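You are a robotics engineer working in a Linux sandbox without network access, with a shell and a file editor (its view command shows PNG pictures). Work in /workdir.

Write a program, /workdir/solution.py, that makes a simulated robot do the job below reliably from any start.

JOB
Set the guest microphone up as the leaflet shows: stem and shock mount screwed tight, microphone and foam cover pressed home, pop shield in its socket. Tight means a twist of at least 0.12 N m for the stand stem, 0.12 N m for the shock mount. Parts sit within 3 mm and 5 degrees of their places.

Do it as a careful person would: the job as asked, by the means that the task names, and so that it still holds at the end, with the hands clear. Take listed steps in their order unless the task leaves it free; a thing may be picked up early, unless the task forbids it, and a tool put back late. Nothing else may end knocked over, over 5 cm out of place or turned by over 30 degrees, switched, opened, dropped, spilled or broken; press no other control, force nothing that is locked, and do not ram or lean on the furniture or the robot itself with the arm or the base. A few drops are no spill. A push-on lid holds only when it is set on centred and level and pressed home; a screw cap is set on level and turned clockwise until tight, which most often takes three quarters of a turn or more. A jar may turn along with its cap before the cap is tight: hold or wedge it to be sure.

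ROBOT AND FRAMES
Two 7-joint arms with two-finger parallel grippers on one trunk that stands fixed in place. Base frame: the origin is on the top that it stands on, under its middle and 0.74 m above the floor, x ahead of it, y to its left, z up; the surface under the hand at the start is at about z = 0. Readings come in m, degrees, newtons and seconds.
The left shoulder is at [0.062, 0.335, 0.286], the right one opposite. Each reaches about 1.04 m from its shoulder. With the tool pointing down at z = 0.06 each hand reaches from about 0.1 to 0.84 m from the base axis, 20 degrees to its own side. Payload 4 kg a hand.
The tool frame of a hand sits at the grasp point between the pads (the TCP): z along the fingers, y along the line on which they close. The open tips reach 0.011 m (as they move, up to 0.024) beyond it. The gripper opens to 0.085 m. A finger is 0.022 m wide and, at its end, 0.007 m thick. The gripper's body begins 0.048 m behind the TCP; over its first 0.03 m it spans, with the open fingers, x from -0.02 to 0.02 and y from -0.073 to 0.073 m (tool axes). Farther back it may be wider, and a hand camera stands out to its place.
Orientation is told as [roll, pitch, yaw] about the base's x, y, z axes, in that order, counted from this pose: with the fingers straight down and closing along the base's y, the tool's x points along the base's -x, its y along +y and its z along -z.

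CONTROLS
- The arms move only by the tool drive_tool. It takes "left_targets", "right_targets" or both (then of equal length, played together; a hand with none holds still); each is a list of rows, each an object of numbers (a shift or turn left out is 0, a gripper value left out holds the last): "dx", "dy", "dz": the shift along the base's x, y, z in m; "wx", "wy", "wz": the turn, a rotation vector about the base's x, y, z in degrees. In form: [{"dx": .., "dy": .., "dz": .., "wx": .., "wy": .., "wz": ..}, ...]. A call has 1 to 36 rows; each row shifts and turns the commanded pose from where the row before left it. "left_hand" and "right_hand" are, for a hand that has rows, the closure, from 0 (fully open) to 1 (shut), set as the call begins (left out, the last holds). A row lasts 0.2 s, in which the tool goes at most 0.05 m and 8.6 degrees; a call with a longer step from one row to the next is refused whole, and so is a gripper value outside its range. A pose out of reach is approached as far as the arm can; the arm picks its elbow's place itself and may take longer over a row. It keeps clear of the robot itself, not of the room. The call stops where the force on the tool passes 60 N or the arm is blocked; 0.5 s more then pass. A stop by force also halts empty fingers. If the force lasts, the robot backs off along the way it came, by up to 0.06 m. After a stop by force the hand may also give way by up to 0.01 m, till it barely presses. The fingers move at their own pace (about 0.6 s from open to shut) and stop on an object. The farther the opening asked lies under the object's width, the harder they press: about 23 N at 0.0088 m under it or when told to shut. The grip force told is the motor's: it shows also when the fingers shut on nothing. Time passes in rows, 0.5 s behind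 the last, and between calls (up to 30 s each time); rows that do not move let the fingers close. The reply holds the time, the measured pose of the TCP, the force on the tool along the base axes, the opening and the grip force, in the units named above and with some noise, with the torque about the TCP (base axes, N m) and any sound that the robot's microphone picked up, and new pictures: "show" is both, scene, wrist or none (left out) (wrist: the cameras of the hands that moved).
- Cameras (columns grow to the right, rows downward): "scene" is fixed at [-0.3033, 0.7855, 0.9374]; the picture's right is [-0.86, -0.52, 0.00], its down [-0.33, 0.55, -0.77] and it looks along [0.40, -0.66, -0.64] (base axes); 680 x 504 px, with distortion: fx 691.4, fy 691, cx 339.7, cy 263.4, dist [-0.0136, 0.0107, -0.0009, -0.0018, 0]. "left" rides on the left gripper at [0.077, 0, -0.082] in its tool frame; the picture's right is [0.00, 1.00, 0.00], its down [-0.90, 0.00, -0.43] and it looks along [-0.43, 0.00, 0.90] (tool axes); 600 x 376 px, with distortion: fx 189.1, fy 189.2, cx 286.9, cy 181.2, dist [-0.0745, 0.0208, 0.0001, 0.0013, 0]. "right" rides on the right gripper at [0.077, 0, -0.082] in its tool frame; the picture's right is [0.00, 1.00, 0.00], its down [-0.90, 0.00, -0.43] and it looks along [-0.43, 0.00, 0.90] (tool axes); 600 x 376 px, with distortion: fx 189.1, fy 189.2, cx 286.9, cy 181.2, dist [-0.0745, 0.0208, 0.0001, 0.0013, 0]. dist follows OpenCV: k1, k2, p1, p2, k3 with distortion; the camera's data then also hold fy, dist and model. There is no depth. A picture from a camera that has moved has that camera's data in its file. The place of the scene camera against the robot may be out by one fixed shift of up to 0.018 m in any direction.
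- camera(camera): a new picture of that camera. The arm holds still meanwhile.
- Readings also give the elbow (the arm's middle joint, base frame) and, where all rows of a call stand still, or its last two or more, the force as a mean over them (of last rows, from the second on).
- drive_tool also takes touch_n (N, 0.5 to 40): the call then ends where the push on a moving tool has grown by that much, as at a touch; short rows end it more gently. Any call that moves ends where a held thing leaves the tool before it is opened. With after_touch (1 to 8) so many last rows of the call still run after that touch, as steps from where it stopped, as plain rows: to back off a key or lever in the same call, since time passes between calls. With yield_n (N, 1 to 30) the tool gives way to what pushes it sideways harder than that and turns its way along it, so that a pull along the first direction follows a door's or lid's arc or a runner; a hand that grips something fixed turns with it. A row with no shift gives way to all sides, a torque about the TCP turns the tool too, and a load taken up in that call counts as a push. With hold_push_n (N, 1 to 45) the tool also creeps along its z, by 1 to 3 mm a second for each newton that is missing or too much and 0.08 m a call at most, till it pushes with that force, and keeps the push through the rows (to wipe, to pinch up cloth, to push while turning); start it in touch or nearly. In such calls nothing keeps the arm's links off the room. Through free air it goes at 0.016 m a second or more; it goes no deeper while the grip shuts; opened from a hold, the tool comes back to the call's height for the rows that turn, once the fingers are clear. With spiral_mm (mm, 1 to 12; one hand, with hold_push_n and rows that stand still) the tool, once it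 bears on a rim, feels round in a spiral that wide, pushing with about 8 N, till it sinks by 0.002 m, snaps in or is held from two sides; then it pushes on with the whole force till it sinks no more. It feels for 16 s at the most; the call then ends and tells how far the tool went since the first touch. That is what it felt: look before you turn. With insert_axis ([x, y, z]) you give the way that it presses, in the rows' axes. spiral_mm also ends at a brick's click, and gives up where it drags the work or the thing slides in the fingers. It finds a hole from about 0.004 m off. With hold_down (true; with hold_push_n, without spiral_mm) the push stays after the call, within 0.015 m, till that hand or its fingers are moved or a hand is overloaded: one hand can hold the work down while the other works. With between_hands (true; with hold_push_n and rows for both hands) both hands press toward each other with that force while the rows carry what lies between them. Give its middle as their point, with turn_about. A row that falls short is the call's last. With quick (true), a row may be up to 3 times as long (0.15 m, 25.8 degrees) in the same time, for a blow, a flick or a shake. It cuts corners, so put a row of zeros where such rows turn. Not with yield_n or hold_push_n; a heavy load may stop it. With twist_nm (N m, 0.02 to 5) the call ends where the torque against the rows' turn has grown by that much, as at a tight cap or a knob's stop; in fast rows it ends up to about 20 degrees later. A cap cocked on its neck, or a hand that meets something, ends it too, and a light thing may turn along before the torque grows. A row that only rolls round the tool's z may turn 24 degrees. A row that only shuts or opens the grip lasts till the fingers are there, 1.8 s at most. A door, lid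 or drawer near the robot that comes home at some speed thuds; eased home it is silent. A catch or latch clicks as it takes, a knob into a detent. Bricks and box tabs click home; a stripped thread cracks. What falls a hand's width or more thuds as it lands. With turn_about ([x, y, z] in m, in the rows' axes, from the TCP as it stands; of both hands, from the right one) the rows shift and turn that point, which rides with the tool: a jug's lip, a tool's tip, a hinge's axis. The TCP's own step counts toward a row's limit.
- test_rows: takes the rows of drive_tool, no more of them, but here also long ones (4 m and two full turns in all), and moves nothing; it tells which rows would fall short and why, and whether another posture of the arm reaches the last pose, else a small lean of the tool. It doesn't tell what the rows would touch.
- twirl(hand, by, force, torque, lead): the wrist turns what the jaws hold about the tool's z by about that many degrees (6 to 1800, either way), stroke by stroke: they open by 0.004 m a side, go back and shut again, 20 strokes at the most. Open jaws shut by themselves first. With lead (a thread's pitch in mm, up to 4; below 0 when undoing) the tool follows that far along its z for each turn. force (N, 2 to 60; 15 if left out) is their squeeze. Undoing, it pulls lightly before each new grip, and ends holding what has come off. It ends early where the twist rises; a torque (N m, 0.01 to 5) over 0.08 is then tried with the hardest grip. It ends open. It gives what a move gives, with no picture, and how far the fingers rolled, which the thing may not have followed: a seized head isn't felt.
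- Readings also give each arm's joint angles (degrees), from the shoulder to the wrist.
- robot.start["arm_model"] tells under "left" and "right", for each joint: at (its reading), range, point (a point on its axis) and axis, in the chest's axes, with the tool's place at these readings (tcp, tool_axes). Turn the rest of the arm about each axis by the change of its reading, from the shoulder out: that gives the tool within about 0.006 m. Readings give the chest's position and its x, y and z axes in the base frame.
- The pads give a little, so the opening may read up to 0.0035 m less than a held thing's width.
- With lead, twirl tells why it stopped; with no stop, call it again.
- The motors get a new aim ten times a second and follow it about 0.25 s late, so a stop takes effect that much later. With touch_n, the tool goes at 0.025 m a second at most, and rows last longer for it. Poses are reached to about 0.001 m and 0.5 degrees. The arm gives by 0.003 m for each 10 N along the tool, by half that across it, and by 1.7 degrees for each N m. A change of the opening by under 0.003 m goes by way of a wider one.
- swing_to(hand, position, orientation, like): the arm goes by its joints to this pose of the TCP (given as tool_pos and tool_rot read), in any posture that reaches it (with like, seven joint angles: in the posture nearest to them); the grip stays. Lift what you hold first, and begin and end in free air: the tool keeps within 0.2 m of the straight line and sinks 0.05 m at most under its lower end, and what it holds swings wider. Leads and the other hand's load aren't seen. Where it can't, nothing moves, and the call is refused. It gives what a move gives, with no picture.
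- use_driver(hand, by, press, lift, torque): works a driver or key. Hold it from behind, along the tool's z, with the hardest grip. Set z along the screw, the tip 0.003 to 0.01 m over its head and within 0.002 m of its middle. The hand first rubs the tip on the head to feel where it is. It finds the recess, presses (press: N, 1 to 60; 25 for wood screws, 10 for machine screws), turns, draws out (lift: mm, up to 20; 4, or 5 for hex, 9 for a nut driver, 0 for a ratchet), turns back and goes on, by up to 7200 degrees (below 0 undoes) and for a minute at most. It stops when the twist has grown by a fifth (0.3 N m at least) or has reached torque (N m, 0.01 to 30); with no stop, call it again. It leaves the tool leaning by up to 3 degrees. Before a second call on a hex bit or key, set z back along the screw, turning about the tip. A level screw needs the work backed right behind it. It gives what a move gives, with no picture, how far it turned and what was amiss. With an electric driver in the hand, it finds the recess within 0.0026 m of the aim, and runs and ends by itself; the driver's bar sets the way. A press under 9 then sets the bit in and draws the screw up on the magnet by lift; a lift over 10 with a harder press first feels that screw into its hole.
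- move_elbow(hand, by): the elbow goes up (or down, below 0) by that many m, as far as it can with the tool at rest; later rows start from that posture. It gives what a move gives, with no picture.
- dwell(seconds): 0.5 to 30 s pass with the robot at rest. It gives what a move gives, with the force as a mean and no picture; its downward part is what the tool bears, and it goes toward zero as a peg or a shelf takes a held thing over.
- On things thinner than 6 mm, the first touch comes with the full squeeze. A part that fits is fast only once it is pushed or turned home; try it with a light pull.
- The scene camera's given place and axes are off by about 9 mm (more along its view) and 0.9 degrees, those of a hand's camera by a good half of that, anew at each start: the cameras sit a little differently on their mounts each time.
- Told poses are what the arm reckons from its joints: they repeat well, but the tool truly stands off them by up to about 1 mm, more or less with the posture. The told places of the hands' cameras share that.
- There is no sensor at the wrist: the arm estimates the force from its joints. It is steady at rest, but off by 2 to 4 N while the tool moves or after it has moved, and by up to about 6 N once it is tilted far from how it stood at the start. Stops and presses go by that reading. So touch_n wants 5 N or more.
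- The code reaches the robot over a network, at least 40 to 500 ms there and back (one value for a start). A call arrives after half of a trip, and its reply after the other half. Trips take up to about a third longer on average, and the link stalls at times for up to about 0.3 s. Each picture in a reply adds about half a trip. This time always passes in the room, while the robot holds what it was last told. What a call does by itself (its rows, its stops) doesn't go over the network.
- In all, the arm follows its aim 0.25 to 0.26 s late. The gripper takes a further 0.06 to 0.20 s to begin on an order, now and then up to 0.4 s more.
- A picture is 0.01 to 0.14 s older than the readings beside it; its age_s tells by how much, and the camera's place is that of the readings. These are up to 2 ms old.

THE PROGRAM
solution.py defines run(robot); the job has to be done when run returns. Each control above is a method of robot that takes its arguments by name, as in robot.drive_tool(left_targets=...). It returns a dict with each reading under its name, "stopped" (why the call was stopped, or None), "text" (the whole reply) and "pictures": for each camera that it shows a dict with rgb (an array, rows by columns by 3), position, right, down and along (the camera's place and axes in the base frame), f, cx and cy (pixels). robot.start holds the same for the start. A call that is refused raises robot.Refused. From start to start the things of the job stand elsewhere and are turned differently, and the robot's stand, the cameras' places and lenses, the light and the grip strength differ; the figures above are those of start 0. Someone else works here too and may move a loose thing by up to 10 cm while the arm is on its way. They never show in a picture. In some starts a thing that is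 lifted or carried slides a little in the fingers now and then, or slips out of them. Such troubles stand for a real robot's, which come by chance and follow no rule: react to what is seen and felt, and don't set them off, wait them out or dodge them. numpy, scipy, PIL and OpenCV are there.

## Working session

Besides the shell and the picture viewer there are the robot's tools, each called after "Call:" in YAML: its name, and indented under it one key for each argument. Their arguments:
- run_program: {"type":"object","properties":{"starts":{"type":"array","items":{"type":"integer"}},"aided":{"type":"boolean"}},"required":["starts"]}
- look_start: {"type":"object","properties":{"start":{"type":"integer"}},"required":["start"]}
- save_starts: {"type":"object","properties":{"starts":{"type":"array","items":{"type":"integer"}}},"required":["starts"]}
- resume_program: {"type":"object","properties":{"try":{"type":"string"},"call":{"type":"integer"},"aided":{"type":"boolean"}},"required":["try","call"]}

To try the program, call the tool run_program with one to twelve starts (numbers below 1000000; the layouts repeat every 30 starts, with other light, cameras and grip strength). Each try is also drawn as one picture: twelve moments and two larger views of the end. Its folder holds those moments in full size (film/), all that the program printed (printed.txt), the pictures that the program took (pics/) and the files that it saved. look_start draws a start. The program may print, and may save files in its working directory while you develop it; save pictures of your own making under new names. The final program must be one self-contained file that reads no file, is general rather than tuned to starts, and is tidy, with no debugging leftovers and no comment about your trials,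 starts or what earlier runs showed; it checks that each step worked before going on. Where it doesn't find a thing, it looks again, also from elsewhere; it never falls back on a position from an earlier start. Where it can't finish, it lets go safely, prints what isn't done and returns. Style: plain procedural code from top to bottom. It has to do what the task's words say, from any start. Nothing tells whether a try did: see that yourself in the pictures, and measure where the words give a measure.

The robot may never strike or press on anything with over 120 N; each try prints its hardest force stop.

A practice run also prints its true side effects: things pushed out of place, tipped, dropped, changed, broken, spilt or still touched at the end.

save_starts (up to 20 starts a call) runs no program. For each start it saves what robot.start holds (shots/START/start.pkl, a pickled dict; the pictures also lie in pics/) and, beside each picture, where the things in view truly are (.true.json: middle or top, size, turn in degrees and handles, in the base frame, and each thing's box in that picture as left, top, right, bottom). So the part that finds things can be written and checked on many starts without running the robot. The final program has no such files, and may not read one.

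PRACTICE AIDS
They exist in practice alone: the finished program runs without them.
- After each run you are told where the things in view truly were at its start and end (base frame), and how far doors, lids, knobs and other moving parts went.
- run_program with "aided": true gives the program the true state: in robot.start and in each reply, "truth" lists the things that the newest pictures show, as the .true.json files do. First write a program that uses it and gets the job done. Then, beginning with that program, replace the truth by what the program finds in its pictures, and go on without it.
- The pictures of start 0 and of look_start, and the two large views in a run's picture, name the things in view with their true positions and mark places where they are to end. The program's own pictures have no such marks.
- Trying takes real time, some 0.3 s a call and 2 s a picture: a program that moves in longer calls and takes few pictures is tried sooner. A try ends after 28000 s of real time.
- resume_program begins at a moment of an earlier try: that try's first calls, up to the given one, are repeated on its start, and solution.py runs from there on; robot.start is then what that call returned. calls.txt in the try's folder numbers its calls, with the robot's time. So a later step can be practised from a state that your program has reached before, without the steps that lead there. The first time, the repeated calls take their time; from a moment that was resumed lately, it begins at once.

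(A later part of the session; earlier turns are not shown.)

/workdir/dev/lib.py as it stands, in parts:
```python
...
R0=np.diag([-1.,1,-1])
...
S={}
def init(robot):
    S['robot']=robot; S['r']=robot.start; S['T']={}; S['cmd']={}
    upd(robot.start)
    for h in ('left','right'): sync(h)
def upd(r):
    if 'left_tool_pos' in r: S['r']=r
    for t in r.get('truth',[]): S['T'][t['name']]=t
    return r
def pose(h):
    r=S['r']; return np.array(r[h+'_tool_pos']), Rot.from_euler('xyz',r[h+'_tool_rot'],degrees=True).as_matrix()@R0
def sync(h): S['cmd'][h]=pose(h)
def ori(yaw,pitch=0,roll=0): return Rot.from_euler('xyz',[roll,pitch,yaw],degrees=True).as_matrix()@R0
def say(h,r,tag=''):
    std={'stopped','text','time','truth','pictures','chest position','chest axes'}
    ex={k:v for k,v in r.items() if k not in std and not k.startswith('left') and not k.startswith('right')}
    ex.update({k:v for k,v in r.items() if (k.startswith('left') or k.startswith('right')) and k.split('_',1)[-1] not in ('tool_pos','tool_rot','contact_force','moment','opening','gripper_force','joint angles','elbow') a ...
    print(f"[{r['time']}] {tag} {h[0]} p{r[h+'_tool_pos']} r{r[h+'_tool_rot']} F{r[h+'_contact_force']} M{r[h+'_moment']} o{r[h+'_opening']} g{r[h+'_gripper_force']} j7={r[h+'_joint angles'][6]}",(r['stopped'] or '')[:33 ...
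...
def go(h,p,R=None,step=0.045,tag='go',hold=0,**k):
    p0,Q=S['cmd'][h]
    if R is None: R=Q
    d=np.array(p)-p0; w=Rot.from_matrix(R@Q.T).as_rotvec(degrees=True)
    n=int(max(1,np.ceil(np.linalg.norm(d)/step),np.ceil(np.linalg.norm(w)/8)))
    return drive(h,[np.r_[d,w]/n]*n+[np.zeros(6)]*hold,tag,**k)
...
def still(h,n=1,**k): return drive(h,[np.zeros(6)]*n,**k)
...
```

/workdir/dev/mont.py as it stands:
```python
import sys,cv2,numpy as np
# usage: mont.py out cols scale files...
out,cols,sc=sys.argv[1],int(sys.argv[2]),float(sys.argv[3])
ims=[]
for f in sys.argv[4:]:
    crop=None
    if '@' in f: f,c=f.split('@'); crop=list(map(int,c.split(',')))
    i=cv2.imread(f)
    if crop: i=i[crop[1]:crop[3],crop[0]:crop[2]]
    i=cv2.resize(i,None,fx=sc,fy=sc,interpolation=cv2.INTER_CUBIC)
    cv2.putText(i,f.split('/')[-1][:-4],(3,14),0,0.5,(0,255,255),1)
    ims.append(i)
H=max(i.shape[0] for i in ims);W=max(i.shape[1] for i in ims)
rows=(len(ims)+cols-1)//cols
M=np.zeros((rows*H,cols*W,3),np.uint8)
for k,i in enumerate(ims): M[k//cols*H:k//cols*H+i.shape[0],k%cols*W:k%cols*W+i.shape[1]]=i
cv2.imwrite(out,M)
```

View /tmp/a.png

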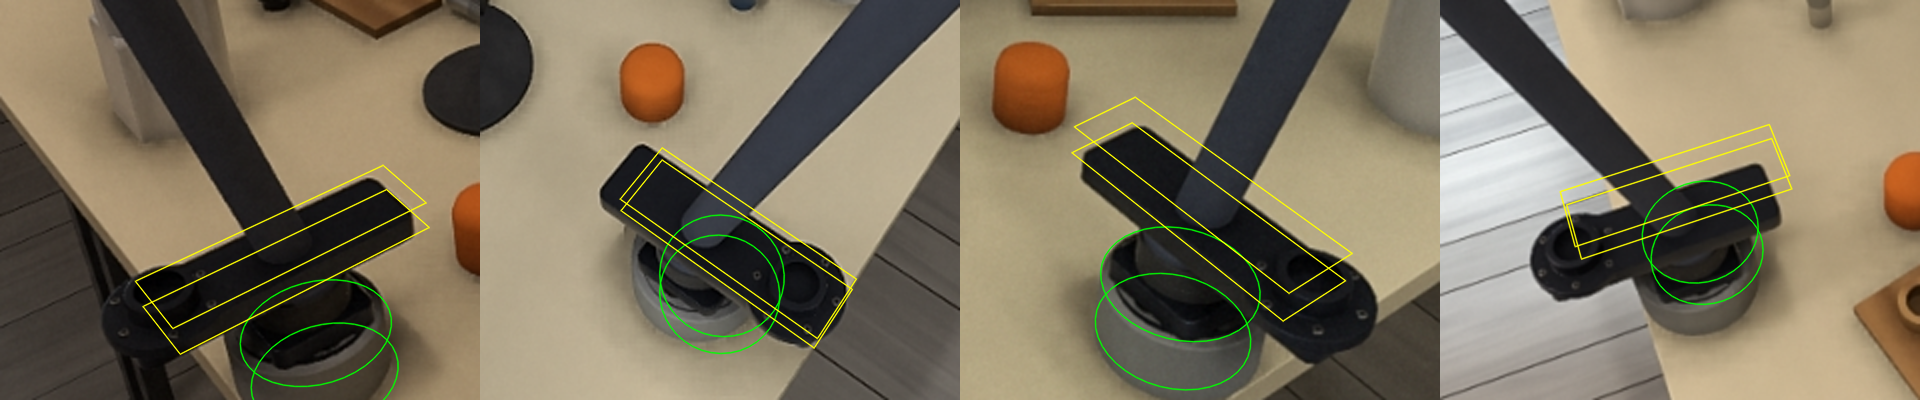

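View /tmp/b.png

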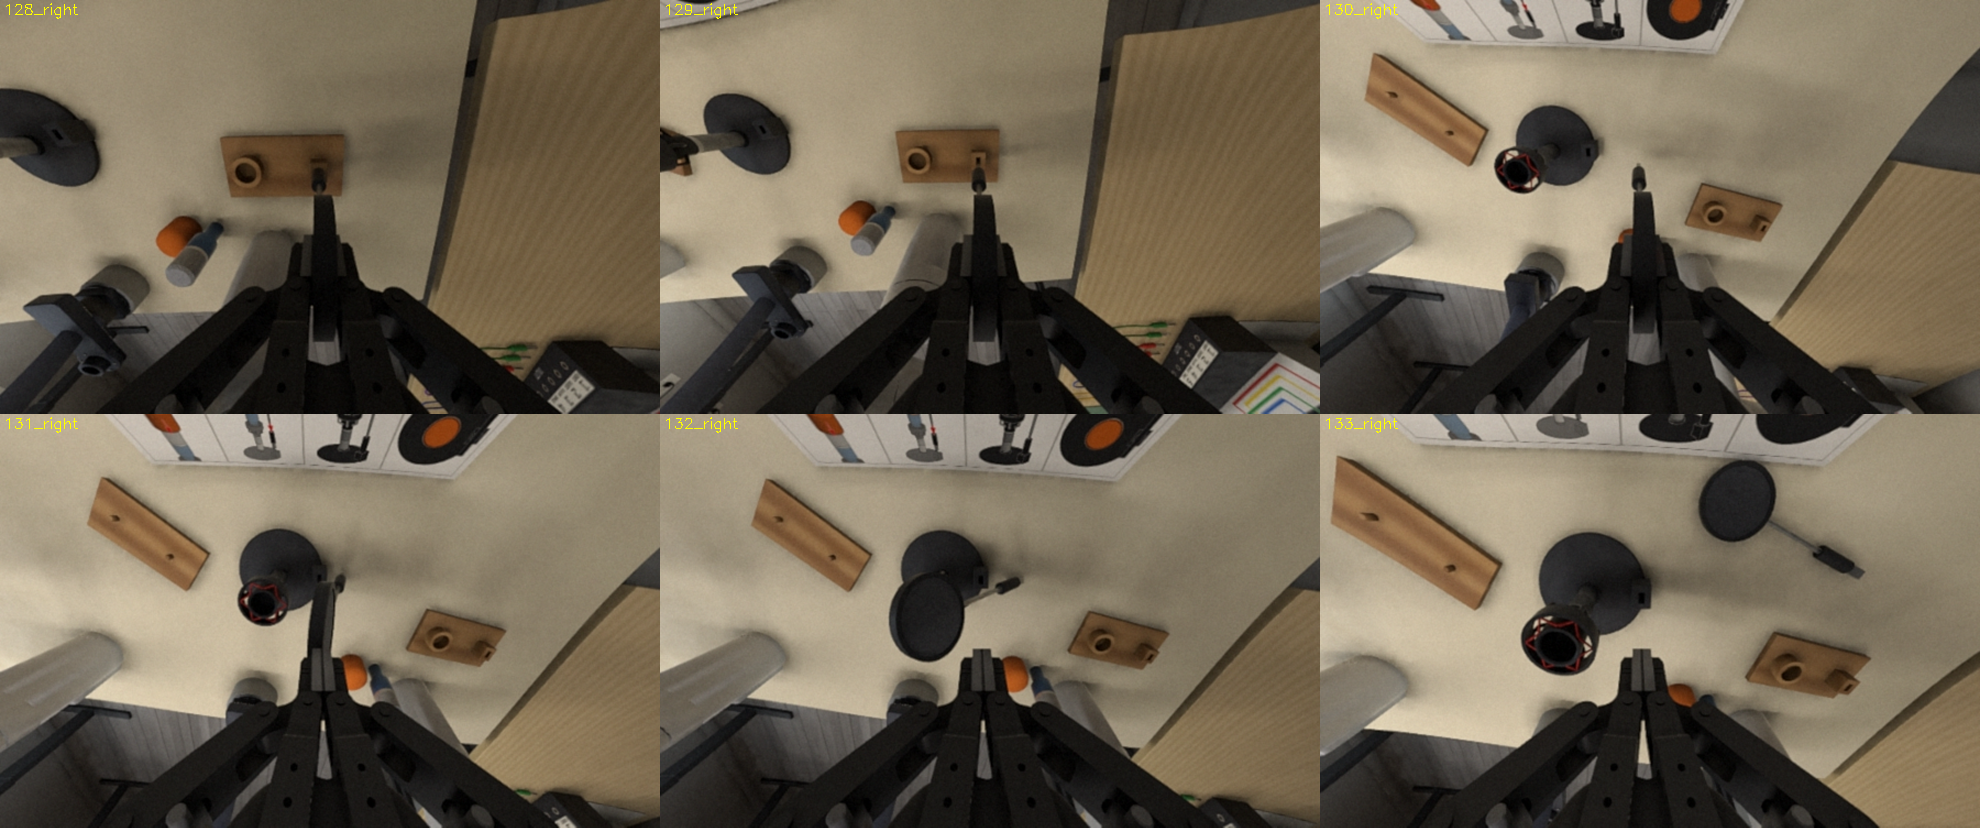

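```bash
cd /workdir
cat > solution.py <<'E'
import sys; sys.path.insert(0,'/workdir/dev')
from lib import *
SIDE={'left':1,'right':-1}
def like(h,p,yaw):
    s=SIDE[h]; d=np.array(p[:2])-[0.06,0.33*s]; az=np.degrees(np.arctan2(d[1],d[0])); r=np.hypot(*d); dz=p[2]+0.3095-0.2858; D=np.hypot(r,dz)
    j4=np.degrees(np.arccos((D*D-.4207**2-.3143**2)/(2*.4207*.3143)))
    j2=np.degrees(np.arctan2(r,dz)-np.arccos((D*D+.4207**2-.3143**2)/(2*.4207*D)))
    rel=(yaw+180-az+180)%360-180
    return [-s*az,j2,0,j4,0,180-j2-j4,-s*rel]
def run(robot):
    init(robot); log={'start':robot.start['truth']}
    for h in SIDE:
        p=pose(h)[0]; go(h,[p[0],p[1],0.40])
    for h,s in SIDE.items():
        sync(h); go(h,[0.36,0.25*s,0.40])
    for h,s in SIDE.items():
        p=[0.24,0.12*s,0.36]
        r=upd(robot.swing_to(hand=h,position=p,orientation=[0,0,0],like=like(h,p,0))); sync(h); say(h,r,'swing'); print(r[h+'_joint angles'],np.round(like(h,p,0)))
        still(h,show='wrist')
        go(h,[0.25,0.34*s,0.36],ori(90*s),show='wrist')
        go(h,[0.19,0.47*s,0.36],ori(45*s))
        go(h,[0.05,0.54*s,0.36],ori(0),show='wrist')
        r=go(h,[-0.16,0.55*s,0.36],ori(0),show='both' if s<0 else 'none'); print(r[h+'_joint angles'])
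        if s>0: continue
    log['end']=S['T']; log['q']=[S['r']['left_joint angles'],S['r']['right_joint angles']]
    json.dump(log,open('truth.json','w'))
E
```

```text
(no output)
```

Call:
run_program:
  starts: [0,1,5,6]
  aided: true

```text
start 0: the program ran to its end; ended at 31 s after 16 calls; force stops 0; side effects: none; picture: runs/010_start0/film.png
truly, at the start (base frame, m): stand foot middle [0.327, -0.141, 0.019], turned 57.0 degrees; pop shield middle [0.314, -0.43, 0.128], turned -93.0 degrees; stand stem middle [0.224, 0.343, 0.036], turned 118.0 degrees; shock mount middle [0.329, 0.303, 0.024], turned 122.0 degrees; guest microphone middle [0.169, -0.279, 0.058], turned -89.0 degrees; foam cover middle [0.199, -0.363, 0.027], turned -90.0 degrees; microphone leaflet middle [0.555, 0.009, 0.133], turned -89.0 degrees; parts block middle [0.316, -0.38, 0.019], turned -93.0 degrees
truly, at the end (base frame, m): stand foot middle [0.327, -0.141, 0.019], turned 57.0 degrees; pop shield middle [0.314, -0.43, 0.128], turned -93.0 degrees; stand stem middle [0.224, 0.343, 0.036], turned 118.0 degrees; shock mount middle [0.329, 0.303, 0.024], turned 122.0 degrees; guest microphone middle [0.169, -0.279, 0.058], turned -89.0 degrees; foam cover middle [0.199, -0.363, 0.027], turned -90.0 degrees
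 0.2] M[-0.08, -0.17, 0.01] o0.0852 g0.1 j7=165.4  
[5.7] go r p[0.3601, -0.2506, 0.3999] r[-0.1, -0.1, -0.1] F[-1.3, -1.6, -1.2] M[0.33, -0.35, 0.07] o0.0852 g0.1 j7=131.4  
[9.7] swing l p[0.2403, 0.1203, 0.3596] r[0.2, -0.1, 0.0] F[-1.1, 0.9, 0.4] M[0.01, -0.14, -0.07] o0.0852 g0.1 j7=131.0  
[47.4, -4.7, -1.6, 101.3, 0.0, 83.5, 131.0] [ 49.  -5.   0. 101.   0.  84. 131.]
[10.6]  l p[0.2404, 0.1204, 0.3596] r[0.2, -0.1, 0.0] F[-1.0, 0.9, 0.1] M[0.01, -0.09, -0.08] o0.0852 g0.2 j7=131.0  
[13.7] go l p[0.2494, 0.34, 0.36] r[-0.2, 0.4, 90.0] F[-0.7, 0.9, -0.5] M[-0.09, -0.18, -0.13] o0.0852 g0.0 j7=84.3  
[15.6] go l p[0.1895, 0.4695, 0.3594] r[-0.7, 0.2, 44.8] F[-0.8, 0.2, 0.5] M[0.03, -0.03, -0.11] o0.0852 g0.0 j7=137.6  
[17.6] go l p[0.0615, 0.5341, 0.359] r[-0.1, 0.1, 3.8] F[0.7, 0.6, 0.1] M[-0.11, 0.14, -0.06] o0.0852 g0.1 j7=175.3  {'left hand out of reach, approached as far as the arm can': 'row 6 (row 6: joint 6, 7 at its end (1 is at the shoulder); short by 0.014 m and 4.0 degrees)'}
[18.5] go l p[0.0606, 0.5336, 0.3591] r[0.0, 0.2, 3.9] F[0.1, 1.0, -0.3] M[-0.18, 0.13, -0.07] o0.0852 g0.1 j7=175.2  {'left hand out of reach, approached as far as the arm can': 'row 1 (row 1: joint 6, 7 at its end (1 is at the shoulder); short by 0.04 m and 0.0 degrees)'}
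[36.8, -56.5, 33.6, 110.3, 31.3, 117.6, 175.2]
[22.4] swing r p[0.24, -0.12, 0.3601] r[0.0, -0.3, -0.1] F[-1.3, -2.1, -0.7] M[0.37, -0.34, 0.05] o0.0852 g0.0 j7=130.5  
[49.7, -5.0, 0.3, 101.5, 0.2, 83.3, 130.5] [ 49.  -5.   0. 101.   0.  84. 131.]
[23.3]  r p[0.24, -0.1201, 0.3601] r[0.1, -0.3, -0.1] F[-1.1, -1.7, -0.7] M[0.29, -0.32, 0.05] o0.0852 g0.0 j7=130.5  
[26.4] go r p[0.2495, -0.3398, 0.3599] r[0.1, 0.4, -90.0] F[-2.7, -1.2, -0.3] M[0.27, -0.34, 0.14] o0.0852 g0.1 j7=83.4  
[28.4] go r p[0.1902, -0.47, 0.3597] r[0.2, 0.6, -44.8] F[-1.4, -1.7, -1.4] M[0.39, -0.23, 0.03] o0.0852 g0.1 j7=137.9  
[30.3] go r p[0.0617, -0.5342, 0.3594] r[0.1, 0.3, -3.6] F[-1.3, -1.0, -0.3] M[0.3, -0.23, 0.09] o0.0852 g0.1 j7=175.5  {'right hand out of reach, approached as far as the arm can': 'row 6 (row 6: joint 6, 7 at its end (1 is at the shoulder); short by 0.014 m and 4.0 degrees)'}
[31.2] go r p[0.061, -0.5335, 0.3591] r[0.0, 0.3, -3.7] F[-1.3, -0.8, -0.9] M[0.34, -0.23, 0.11] o0.0852 g0.0 j7=175.5  {'right hand out of reach, approached as far as the arm can': 'row 1 (row 1: joint 6, 7 at its end (1 is at the shoulder); short by 0.04 m and 0.0 degrees)'}
[36.7, -56.4, 33.8, 110.3, 31.3, 117.6, 175.5]

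start 1: the program ran to its end; ended at 46 s after 16 calls; force stops 0; side effects: none; picture: runs/010_start1/film.png
truly, at the start (base frame, m): stand foot middle [0.295, -0.279, 0.019], turned -173.0 degrees; pop shield middle [0.099, -0.544, 0.128], turned -82.0 degrees; stand stem middle [0.088, 0.16, 0.036], turned -109.0 degrees; shock mount middle [0.186, -0.021, 0.024], turned 146.0 degrees; guest microphone middle [0.154, -0.27, 0.058], turned -174.0 degrees; foam cover middle [0.357, -0.487, 0.027], turned -172.0 degrees; microphone leaflet middle [0.542, -0.189, 0.133], turned -85.0 degrees; peg board middle [0.195, 0.14, 0.011], turned -90.0 degrees
truly, at the end (base frame, m): stand foot middle [0.295, -0.279, 0.019], turned -173.0 degrees; pop shield middle [0.099, -0.544, 0.128], turned -82.0 degrees; guest microphone middle [0.154, -0.27, 0.058], turned -174.0 degrees; foam cover middle [0.357, -0.487, 0.027], turned -172.0 degrees; parts block middle [0.092, -0.495, 0.019], turned -82.0 degrees; frame rail middle [0.251, 0.64, 0.011], turned 1.0 degrees; frame rail middle [0.255, 0.695, 0.011], turned -1.0 degrees; teal block middle [0.246, 0.76, 0.038], turned -92.0 degrees
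0.4, -0.1, -0.6] M[0.16, 0.1, 0.21] o0.0852 g0.0 j7=165.2  
[9.9] go r p[0.3606, -0.2502, 0.3997] r[0.0, 0.0, 0.0] F[-1.1, -0.7, 0.9] M[0.12, -0.03, -0.02] o0.0852 g0.2 j7=-153.2  
[13.1] swing l p[0.2401, 0.1205, 0.3597] r[0.0, 0.0, 0.0] F[1.2, -0.1, -0.9] M[0.04, 0.24, -0.04] o0.0852 g0.1 j7=131.3  
[45.3, -4.8, -3.4, 101.4, -0.3, 83.4, 131.3] [ 49.  -5.   0. 101.   0.  84. 131.]
[13.9]  l p[0.2401, 0.1204, 0.3597] r[0.0, 0.0, 0.0] F[1.1, -0.1, -0.8] M[0.04, 0.19, -0.03] o0.0852 g0.1 j7=131.3  
[17.0] go l p[0.2491, 0.3401, 0.3598] r[0.1, 0.2, 90.2] F[0.5, -0.9, -0.9] M[0.23, -0.02, -0.21] o0.0852 g0.0 j7=83.6  
[18.8] go l p[0.1892, 0.47, 0.3592] r[-0.2, 0.1, 44.6] F[1.0, 0.1, -0.3] M[-0.07, 0.01, -0.35] o0.0852 g0.1 j7=138.0  
[20.7] go l p[0.0621, 0.5342, 0.3598] r[-0.2, 0.0, 3.9] F[0.3, 0.5, 0.2] M[0.13, 0.11, -0.11] o0.0852 g0.0 j7=175.4  {'left hand out of reach, approached as far as the arm can': 'row 6 (row 6: joint 6, 7 at its end (1 is at the shoulder); short by 0.013 m and 4.0 degrees)'}
[21.5] go l p[0.0604, 0.5332, 0.3593] r[-0.1, 0.1, 3.9] F[0.7, 0.7, 0.5] M[0.06, 0.25, -0.08] o0.0852 g0.1 j7=175.2  {'left hand out of reach, approached as far as the arm can': 'row 1 (row 1: joint 6, 7 at its end (1 is at the shoulder); short by 0.04 m and 0.0 degrees)'}
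[36.6, -56.5, 33.6, 110.2, 31.2, 117.6, 175.2]
[37.3] swing r p[0.2402, -0.1205, 0.3603] r[-0.1, -0.2, -0.2] F[0.0, 0.7, 0.2] M[0.02, 0.01, -0.05] o0.0852 g0.0 j7=130.6  
[49.3, -5.0, 0.1, 101.4, 0.2, 83.5, 130.6] [ 49.  -5.   0. 101.   0.  84. 131.]
[38.1]  r p[0.2402, -0.1205, 0.3603] r[-0.1, -0.2, -0.2] F[0.1, 0.7, 0.3] M[0.01, 0.04, -0.07] o0.0852 g0.1 j7=130.6  
[41.2] go r p[0.2494, -0.3394, 0.3608] r[-0.1, 0.4, -89.9] F[-0.5, 1.6, 0.2] M[-0.27, 0.03, -0.07] o0.0852 g0.1 j7=83.5  
[43.0] go r p[0.1895, -0.4702, 0.3596] r[0.3, 0.4, -44.7] F[0.7, 0.4, 0.9] M[0.05, 0.12, 0.05] o0.0852 g0.1 j7=138.0  
[44.9] go r p[0.0619, -0.5331, 0.359] r[0.0, 0.0, -3.7] F[0.7, 0.8, 1.1] M[0.04, 0.28, 0.11] o0.0852 g0.0 j7=175.1  {'right hand out of reach, approached as far as the arm can': 'row 6 (row 6: joint 6, 7 at its end (1 is at the shoulder); short by 0.014 m and 4.0 degrees)'}
[45.7] go r p[0.0607, -0.5326, 0.3581] r[-0.1, 0.1, -3.8] F[0.6, 0.6, 0.9] M[-0.05, 0.08, 0.15] o0.0852 g0.1 j7=175.1  {'right hand out of reach, approached as far as the arm can': 'row 1 (row 1: joint 6, 7 at its end (1 is at the shoulder); short by 0.04 m and 0.0 degrees)'}
[36.7, -56.6, 33.4, 110.6, 31.3, 117.5, 175.1]

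start 5: the program ran to its end; ended at 36 s after 16 calls; force stops 0; side effects: none; picture: runs/010_start5/film.png
truly, at the start (base frame, m): stand foot middle [0.281, 0.173, 0.019], turned -6.0 degrees; pop shield middle [0.325, -0.326, 0.128], turned -103.0 degrees; stand stem middle [0.332, 0.282, 0.012], turned -171.0 degrees; shock mount middle [0.2, 0.428, 0.024], turned 91.0 degrees; guest microphone middle [0.223, -0.369, 0.058], turned 94.0 degrees; foam cover middle [0.154, 0.013, 0.027], turned 20.0 degrees; microphone leaflet middle [0.531, 0.207, 0.133], turned -98.0 degrees; peg board middle [0.267, 0.403, 0.011], turned -82.0 degrees; parts block middle [0.337, -0.277, 0.019], turned -103.0 degrees
truly, at the end (base frame, m): stand foot middle [0.281, 0.173, 0.019], turned -6.0 degrees; pop shield middle [0.325, -0.326, 0.128], turned -103.0 degrees; stand stem middle [0.332, 0.282, 0.012], turned -171.0 degrees; shock mount middle [0.2, 0.428, 0.024], turned 91.0 degrees; guest microphone middle [0.223, -0.369, 0.058], turned 94.0 degrees; peg board middle [0.267, 0.403, 0.011], turned -82.0 degrees
, 1.2, -1.1] M[-0.06, 0.07, -0.14] o0.0853 g0.0 j7=159.6  
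[7.1] go r p[0.3608, -0.2496, 0.4002] r[0.1, 0.2, 0.0] F[-1.5, 0.1, -0.6] M[-0.11, -0.24, -0.14] o0.0853 g0.0 j7=164.5  
[12.9] swing l p[0.2397, 0.1202, 0.36] r[0.4, 0.0, 0.2] F[0.7, 0.6, -2.1] M[0.08, 0.0, -0.06] o0.0853 g0.0 j7=130.6  
[46.5, -4.6, -2.7, 101.2, 0.1, 83.8, 130.6] [ 49.  -5.   0. 101.   0.  84. 131.]
[13.8]  l p[0.2398, 0.1202, 0.36] r[0.4, 0.0, 0.2] F[0.7, 0.4, -2.0] M[0.1, 0.01, -0.09] o0.0853 g0.1 j7=130.6  
[17.1] go l p[0.2503, 0.3398, 0.3605] r[-0.6, 0.0, 89.8] F[0.1, -0.3, -0.9] M[0.31, 0.0, -0.09] o0.0853 g0.1 j7=83.6  
[19.2] go l p[0.1909, 0.47, 0.3595] r[-0.8, 0.2, 44.8] F[2.5, -2.0, -1.5] M[0.34, 0.27, -0.23] o0.0853 g0.1 j7=137.7  
[21.3] go l p[0.0631, 0.5339, 0.3599] r[-0.6, 0.0, 3.7] F[1.8, 1.9, -2.1] M[-0.11, 0.18, -0.15] o0.0853 g0.1 j7=175.4  {'left hand out of reach, approached as far as the arm can': 'row 6 (row 6: joint 6, 7 at its end (1 is at the shoulder); short by 0.014 m and 4.0 degrees)'}
[22.4] go l p[0.0618, 0.5338, 0.3588] r[-0.5, 0.1, 3.7] F[1.4, 1.5, -0.3] M[-0.13, 0.26, -0.15] o0.0853 g0.0 j7=175.3  {'left hand out of reach, approached as far as the arm can': 'row 1 (row 1: joint 6, 7 at its end (1 is at the shoulder); short by 0.04 m and 0.0 degrees)'}
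[37.1, -56.6, 34.0, 110.0, 31.2, 117.6, 175.3]
[25.9] swing r p[0.2399, -0.12, 0.36] r[0.0, 0.2, -0.2] F[-0.9, 0.4, -0.2] M[-0.14, -0.07, -0.09] o0.0853 g0.1 j7=130.6  
[51.3, -4.8, 2.2, 101.3, 0.0, 83.6, 130.6] [ 49.  -5.   0. 101.   0.  84. 131.]
[26.9]  r p[0.2399, -0.1199, 0.3601] r[0.0, 0.2, -0.2] F[-0.7, 0.2, -0.4] M[-0.11, -0.03, -0.1] o0.0853 g0.1 j7=130.6  
[30.2] go r p[0.2496, -0.3403, 0.3601] r[0.0, 0.2, -89.8] F[-0.3, 0.5, 1.4] M[-0.11, 0.25, -0.14] o0.0853 g0.1 j7=83.8  
[32.3] go r p[0.1895, -0.4698, 0.3598] r[0.2, -0.2, -44.4] F[-0.1, -0.4, 0.4] M[0.04, 0.09, -0.1] o0.0853 g0.1 j7=137.4  
[34.4] go r p[0.0615, -0.534, 0.3595] r[0.0, -0.1, -3.5] F[-0.5, -0.5, -0.2] M[0.06, -0.12, -0.18] o0.0853 g0.1 j7=175.4  {'right hand out of reach, approached as far as the arm can': 'row 6 (row 6: joint 6, 7 at its end (1 is at the shoulder); short by 0.014 m and 4.0 degrees)'}
[35.5] go r p[0.0605, -0.5338, 0.3592] r[0.0, -0.3, -3.6] F[0.6, 0.1, 0.4] M[0.01, 0.03, -0.22] o0.0853 g0.0 j7=175.3  {'right hand out of reach, approached as far as the arm can': 'row 1 (row 1: joint 6, 7 at its end (1 is at the shoulder); short by 0.04 m and 0.0 degrees)'}
[36.7, -56.9, 33.2, 110.2, 31.3, 117.6, 175.3]

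start 6: the program ran to its end; ended at 32 s after 16 calls; force stops 0; side effects: none; picture: runs/010_start6/film.png
truly, at the start (base frame, m): stand foot middle [0.342, -0.027, 0.019], turned -4.0 degrees; pop shield middle [0.183, -0.197, 0.128], turned -77.0 degrees; stand stem middle [0.191, 0.229, 0.036], turned 162.0 degrees; shock mount middle [0.242, 0.361, 0.024], turned -110.0 degrees; guest microphone middle [0.148, -0.327, 0.019], turned -176.0 degrees; foam cover middle [0.196, 0.001, 0.027], turned -101.0 degrees; microphone leaflet middle [0.576, 0.091, 0.133], turned -78.0 degrees; parts block middle [0.172, -0.148, 0.019], turned -77.0 degrees
truly, at the end (base frame, m): stand foot middle [0.342, -0.027, 0.019], turned -4.0 degrees; pop shield middle [0.183, -0.197, 0.128], turned -77.0 degrees; stand stem middle [0.191, 0.229, 0.036], turned 162.0 degrees; shock mount middle [0.242, 0.361, 0.024], turned -110.0 degrees; guest microphone middle [0.148, -0.327, 0.019], turned -176.0 degrees; foam cover middle [0.196, 0.001, 0.027], turned -101.0 degrees; peg board middle [0.169, 0.377, 0.011], turned -83.0 degrees
[-0.8, -1.0, -0.8] M[0.16, -0.2, 0.0] o0.0852 g0.1 j7=165.2  
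[4.9] go r p[0.3605, -0.2497, 0.4002] r[0.2, -0.1, -0.2] F[1.8, 0.0, -1.0] M[0.14, 0.39, -0.12] o0.0852 g0.1 j7=159.0  
[9.1] swing l p[0.2395, 0.1201, 0.36] r[0.0, -0.1, 0.2] F[-0.7, 1.5, -0.3] M[0.0, -0.23, 0.04] o0.0852 g0.1 j7=130.8  
[46.8, -4.9, -2.2, 101.4, -0.1, 83.4, 130.8] [ 49.  -5.   0. 101.   0.  84. 131.]
[9.9]  l p[0.2397, 0.1201, 0.3602] r[0.0, -0.1, 0.2] F[-0.6, 1.4, 0.0] M[-0.01, -0.23, 0.07] o0.0852 g0.2 j7=130.8  
[13.0] go l p[0.2507, 0.3405, 0.3598] r[-0.3, 0.2, 89.8] F[0.2, -1.3, 0.4] M[0.31, -0.07, -0.03] o0.0852 g0.0 j7=83.9  
[14.9] go l p[0.1905, 0.4697, 0.3591] r[-0.1, 0.2, 44.5] F[-0.6, -0.8, 0.3] M[0.2, -0.22, 0.02] o0.0852 g0.0 j7=138.1  
[16.8] go l p[0.0627, 0.5338, 0.3602] r[0.0, 0.0, 3.7] F[0.4, -1.0, -0.4] M[0.32, 0.04, 0.06] o0.0852 g0.1 j7=175.2  {'left hand out of reach, approached as far as the arm can': 'row 6 (row 6: joint 6, 7 at its end (1 is at the shoulder); short by 0.013 m and 4.0 degrees)'}
[17.7] go l p[0.0612, 0.5332, 0.3589] r[0.0, 0.2, 3.7] F[0.8, -0.4, 0.1] M[0.21, 0.12, 0.04] o0.0852 g0.1 j7=175.1  {'left hand out of reach, approached as far as the arm can': 'row 1 (row 1: joint 6, 7 at its end (1 is at the shoulder); short by 0.04 m and 0.0 degrees)'}
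[36.9, -56.5, 33.5, 110.3, 31.3, 117.6, 175.1]
[23.3] swing r p[0.2396, -0.1202, 0.3599] r[-0.3, 0.0, 0.0] F[1.7, 0.4, -0.5] M[0.06, 0.31, -0.07] o0.0852 g0.1 j7=130.8  
[47.0, -4.7, -2.2, 101.2, 0.0, 83.7, 130.8] [ 49.  -5.   0. 101.   0.  84. 131.]
[24.1]  r p[0.2397, -0.1202, 0.3599] r[-0.3, 0.0, 0.0] F[1.6, 0.1, -0.5] M[0.09, 0.3, -0.07] o0.0852 g0.0 j7=130.8  
[27.3] go r p[0.2501, -0.3398, 0.3598] r[0.5, 0.1, -89.9] F[0.0, 1.0, 0.7] M[-0.07, 0.16, -0.16] o0.0852 g0.1 j7=83.5  
[29.2] go r p[0.1906, -0.47, 0.3596] r[0.4, -0.1, -44.7] F[2.1, -0.1, -1.0] M[-0.01, 0.52, 0.01] o0.0852 g0.1 j7=137.4  
[31.1] go r p[0.0627, -0.5339, 0.3589] r[0.2, 0.0, -3.5] F[1.8, 0.1, -0.1] M[-0.01, 0.29, -0.1] o0.0852 g0.1 j7=175.3  {'right hand out of reach, approached as far as the arm can': 'row 6 (row 6: joint 6, 7 at its end (1 is at the shoulder); short by 0.013 m and 4.0 degrees)'}
[32.0] go r p[0.0606, -0.5333, 0.3589] r[0.3, -0.1, -3.5] F[1.4, 0.1, -0.5] M[0.01, 0.29, -0.03] o0.0852 g0.1 j7=175.3  {'right hand out of reach, approached as far as the arm can': 'row 1 (row 1: joint 6, 7 at its end (1 is at the shoulder); short by 0.04 m and 0.0 degrees)'}
[36.9, -56.9, 33.5, 110.2, 31.2, 117.7, 175.3]
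```

```bash
cd /workdir; cut -c1-200 runs/010*/printed.txt | sed 's/ F\[.*j7/ j7/'; ls runs/010*/pics; grep -l reach runs/01[0-3]*/printed.txt; cd runs/013*/pics;  python3 /workdir/dev/mont.py /tmp/b.png 3 1.1 $(ls *left.png | tail -3) $(ls *right.png | tail -4| head -3)
```

```text
[1.2] go l p[0.5403, 0.0623, 0.3995] r[-0.1, 0.0, 0.0] j7=143.9  
[2.3] go r p[0.3758, -0.2643, 0.4] r[0.1, -0.1, 0.0] j7=133.5  
[4.9] go l p[0.3604, 0.2495, 0.4005] r[0.0, 0.0, 0.0] j7=165.4  
[5.7] go r p[0.3601, -0.2506, 0.3999] r[-0.1, -0.1, -0.1] j7=131.4  
[9.7] swing l p[0.2403, 0.1203, 0.3596] r[0.2, -0.1, 0.0] j7=131.0  
[47.4, -4.7, -1.6, 101.3, 0.0, 83.5, 131.0] [ 49.  -5.   0. 101.   0.  84. 131.]
[10.6]  l p[0.2404, 0.1204, 0.3596] r[0.2, -0.1, 0.0] j7=131.0  
[13.7] go l p[0.2494, 0.34, 0.36] r[-0.2, 0.4, 90.0] j7=84.3  
[15.6] go l p[0.1895, 0.4695, 0.3594] r[-0.7, 0.2, 44.8] j7=137.6  
[17.6] go l p[0.0615, 0.5341, 0.359] r[-0.1, 0.1, 3.8] j7=175.3  {'left hand out of reach, approached as far as the arm can': 'row 6 (row 6: joint 6
[18.5] go l p[0.0606, 0.5336, 0.3591] r[0.0, 0.2, 3.9] j7=175.2  {'left hand out of reach, approached as far as the arm can': 'row 1 (row 1: joint 
[36.8, -56.5, 33.6, 110.3, 31.3, 117.6, 175.2]
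[22.4] swing r p[0.24, -0.12, 0.3601] r[0.0, -0.3, -0.1] j7=130.5  
[49.7, -5.0, 0.3, 101.5, 0.2, 83.3, 130.5] [ 49.  -5.   0. 101.   0.  84. 131.]
[23.3]  r p[0.24, -0.1201, 0.3601] r[0.1, -0.3, -0.1] j7=130.5  
[26.4] go r p[0.2495, -0.3398, 0.3599] r[0.1, 0.4, -90.0] j7=83.4  
[28.4] go r p[0.1902, -0.47, 0.3597] r[0.2, 0.6, -44.8] j7=137.9  
[30.3] go r p[0.0617, -0.5342, 0.3594] r[0.1, 0.3, -3.6] j7=175.5  {'right hand out of reach, approached as far as the arm can': 'row 6 (row 6: joi
[31.2] go r p[0.061, -0.5335, 0.3591] r[0.0, 0.3, -3.7] j7=175.5  {'right hand out of reach, approached as far as the arm can': 'row 1 (row 1: joi
[36.7, -56.4, 33.8, 110.3, 31.3, 117.6, 175.5]
[1.4] go l p[0.3758, -0.0136, 0.3993] r[-0.1, 0.0, 0.0] j7=131.2  
[2.4] go r p[0.4172, -0.6254, 0.3995] r[-0.1, -0.1, 0.0] j7=-133.0  
[4.9] go l p[0.3604, 0.2497, 0.4006] r[0.0, 0.0, 0.0] j7=165.2  
[9.9] go r p[0.3606, -0.2502, 0.3997] r[0.0, 0.0, 0.0] j7=-153.2  
[13.1] swing l p[0.2401, 0.1205, 0.3597] r[0.0, 0.0, 0.0] j7=131.3  
[45.3, -4.8, -3.4, 101.4, -0.3, 83.4, 131.3] [ 49.  -5.   0. 101.   0.  84. 131.]
[13.9]  l p[0.2401, 0.1204, 0.3597] r[0.0, 0.0, 0.0] j7=131.3  
[17.0] go l p[0.2491, 0.3401, 0.3598] r[0.1, 0.2, 90.2] j7=83.6  
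[18.8] go l p[0.1892, 0.47, 0.3592] r[-0.2, 0.1, 44.6] j7=138.0  
[20.7] go l p[0.0621, 0.5342, 0.3598] r[-0.2, 0.0, 3.9] j7=175.4  {'left hand out of reach, approached as far as the arm can': 'row 6 (row 6: joint 6
[21.5] go l p[0.0604, 0.5332, 0.3593] r[-0.1, 0.1, 3.9] j7=175.2  {'left hand out of reach, approached as far as the arm can': 'row 1 (row 1: joint 6
[36.6, -56.5, 33.6, 110.2, 31.2, 117.6, 175.2]
[37.3] swing r p[0.2402, -0.1205, 0.3603] r[-0.1, -0.2, -0.2] j7=130.6  
[49.3, -5.0, 0.1, 101.4, 0.2, 83.5, 130.6] [ 49.  -5.   0. 101.   0.  84. 131.]
[38.1]  r p[0.2402, -0.1205, 0.3603] r[-0.1, -0.2, -0.2] j7=130.6  
[41.2] go r p[0.2494, -0.3394, 0.3608] r[-0.1, 0.4, -89.9] j7=83.5  
[43.0] go r p[0.1895, -0.4702, 0.3596] r[0.3, 0.4, -44.7] j7=138.0  
[44.9] go r p[0.0619, -0.5331, 0.359] r[0.0, 0.0, -3.7] j7=175.1  {'right hand out of reach, approached as far as the arm can': 'row 6 (row 6: joint 6
[45.7] go r p[0.0607, -0.5326, 0.3581] r[-0.1, 0.1, -3.8] j7=175.1  {'right hand out of reach, approached as far as the arm can': 'row 1 (row 1: join
[36.7, -56.6, 33.4, 110.6, 31.3, 117.5, 175.1]
[1.6] go l p[0.4997, 0.3174, 0.4005] r[0.0, -0.1, -0.1] j7=155.5  
[3.0] go r p[0.4524, -0.0794, 0.4003] r[0.2, 0.0, 0.0] j7=159.2  
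[4.6] go l p[0.3597, 0.2494, 0.4008] r[0.2, -0.2, 0.0] j7=159.6  
[7.1] go r p[0.3608, -0.2496, 0.4002] r[0.1, 0.2, 0.0] j7=164.5  
[12.9] swing l p[0.2397, 0.1202, 0.36] r[0.4, 0.0, 0.2] j7=130.6  
[46.5, -4.6, -2.7, 101.2, 0.1, 83.8, 130.6] [ 49.  -5.   0. 101.   0.  84. 131.]
[13.8]  l p[0.2398, 0.1202, 0.36] r[0.4, 0.0, 0.2] j7=130.6  
[17.1] go l p[0.2503, 0.3398, 0.3605] r[-0.6, 0.0, 89.8] j7=83.6  
[19.2] go l p[0.1909, 0.47, 0.3595] r[-0.8, 0.2, 44.8] j7=137.7  
[21.3] go l p[0.0631, 0.5339, 0.3599] r[-0.6, 0.0, 3.7] j7=175.4  {'left hand out of reach, approached as far as the arm can': 'row 6 (row 6: joint
[22.4] go l p[0.0618, 0.5338, 0.3588] r[-0.5, 0.1, 3.7] j7=175.3  {'left hand out of reach, approached as far as the arm can': 'row 1 (row 1: joint
[37.1, -56.6, 34.0, 110.0, 31.2, 117.6, 175.3]
[25.9] swing r p[0.2399, -0.12, 0.36] r[0.0, 0.2, -0.2] j7=130.6  
[51.3, -4.8, 2.2, 101.3, 0.0, 83.6, 130.6] [ 49.  -5.   0. 101.   0.  84. 131.]
[26.9]  r p[0.2399, -0.1199, 0.3601] r[0.0, 0.2, -0.2] j7=130.6  
[30.2] go r p[0.2496, -0.3403, 0.3601] r[0.0, 0.2, -89.8] j7=83.8  
[32.3] go r p[0.1895, -0.4698, 0.3598] r[0.2, -0.2, -44.4] j7=137.4  
[34.4] go r p[0.0615, -0.534, 0.3595] r[0.0, -0.1, -3.5] j7=175.4  {'right hand out of reach, approached as far as the arm can': 'row 6 (row 6: j
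[35.5] go r p[0.0605, -0.5338, 0.3592] r[0.0, -0.3, -3.6] j7=175.3  {'right hand out of reach, approached as far as the arm can': 'row 1 (row 1: join
[36.7, -56.9, 33.2, 110.2, 31.3, 117.6, 175.3]
[1.2] go l p[0.4391, 0.138, 0.4004] r[0.0, -0.2, 0.1] j7=139.7  
[2.3] go r p[0.4118, -0.2064, 0.4005] r[0.2, 0.0, -0.2] j7=140.7  
[3.7] go l p[0.3599, 0.2498, 0.3998] r[0.0, -0.2, 0.1] j7=165.2  
[4.9] go r p[0.3605, -0.2497, 0.4002] r[0.2, -0.1, -0.2] j7=159.0  
[9.1] swing l p[0.2395, 0.1201, 0.36] r[0.0, -0.1, 0.2] j7=130.8  
[46.8, -4.9, -2.2, 101.4, -0.1, 83.4, 130.8] [ 49.  -5.   0. 101.   0.  84. 131.]
[9.9]  l p[0.2397, 0.1201, 0.3602] r[0.0, -0.1, 0.2] j7=130.8  
[13.0] go l p[0.2507, 0.3405, 0.3598] r[-0.3, 0.2, 89.8] j7=83.9  
[14.9] go l p[0.1905, 0.4697, 0.3591] r[-0.1, 0.2, 44.5] j7=138.1  
[16.8] go l p[0.0627, 0.5338, 0.3602] r[0.0, 0.0, 3.7] j7=175.2  {'left hand out of reach, approached as far as the arm can': 'row 6 (row 6: joint 6
[17.7] go l p[0.0612, 0.5332, 0.3589] r[0.0, 0.2, 3.7] j7=175.1  {'left hand out of reach, approached as far as the arm can': 'row 1 (row 1: joint 6,
[36.9, -56.5, 33.5, 110.3, 31.3, 117.6, 175.1]
[23.3] swing r p[0.2396, -0.1202, 0.3599] r[-0.3, 0.0, 0.0] j7=130.8  
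[47.0, -4.7, -2.2, 101.2, 0.0, 83.7, 130.8] [ 49.  -5.   0. 101.   0.  84. 131.]
[24.1]  r p[0.2397, -0.1202, 0.3599] r[-0.3, 0.0, 0.0] j7=130.8  
[27.3] go r p[0.2501, -0.3398, 0.3598] r[0.5, 0.1, -89.9] j7=83.5  
[29.2] go r p[0.1906, -0.47, 0.3596] r[0.4, -0.1, -44.7] j7=137.4  
[31.1] go r p[0.0627, -0.5339, 0.3589] r[0.2, 0.0, -3.5] j7=175.3  {'right hand out of reach, approached as far as the arm can': 'row 6 (row 6: join
[32.0] go r p[0.0606, -0.5333, 0.3589] r[0.3, -0.1, -3.5] j7=175.3  {'right hand out of reach, approached as far as the arm can': 'row 1 (row 1: joi
[36.9, -56.9, 33.5, 110.2, 31.2, 117.7, 175.3]
runs/010_start0/pics:
000_left.json
000_left.png
000_right.json
000_right.png
000_scene.json
000_scene.png
007_left.json
007_left.png
008_left.json
008_left.png
011_left.json
011_left.png
015_right.json
015_right.png
016_right.json
016_right.png
019_right.json
019_right.png
020_right.json
020_right.png
020_scene.json
020_scene.png

runs/010_start1/pics:
000_left.json
000_left.png
000_right.json
000_right.png
000_scene.json
000_scene.png
007_left.json
007_left.png
008_left.json
008_left.png
011_left.json
011_left.png
015_right.json
015_right.png
016_right.json
016_right.png
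019_right.json
019_right.png
020_right.json
020_right.png
020_scene.json
020_scene.png

runs/010_start5/pics:
000_left.json
000_left.png
000_right.json
000_right.png
000_scene.json
000_scene.png
008_left.json
008_left.png
009_left.json
009_left.png
012_left.json
012_left.png
016_right.json
016_right.png
017_right.json
017_right.png
020_right.json
020_right.png
021_right.json
021_right.png
021_scene.json
021_scene.png

runs/010_start6/pics:
000_left.json
000_left.png
000_right.json
000_right.png
000_scene.json
000_scene.png
007_left.json
007_left.png
008_left.json
008_left.png
011_left.json
011_left.png
015_right.json
015_right.png
016_right.json
016_right.png
019_right.json
019_right.png
020_right.json
020_right.png
020_scene.json
020_scene.png
runs/010_start0/printed.txt
runs/010_start1/printed.txt
runs/010_start5/printed.txt
runs/010_start6/printed.txtbash: cd: runs/013*/pics: No such file or directory
ls: cannot access '*left.png': No such file or directory
ls: cannot access '*right.png': No such file or directory
Traceback (most recent call last):
  File "/workdir/dev/mont.py", line 13, in <module>
    H=max(i.shape[0] for i in ims);W=max(i.shape[1] for i in ims)
ValueError: max() iterable argument is empty
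```

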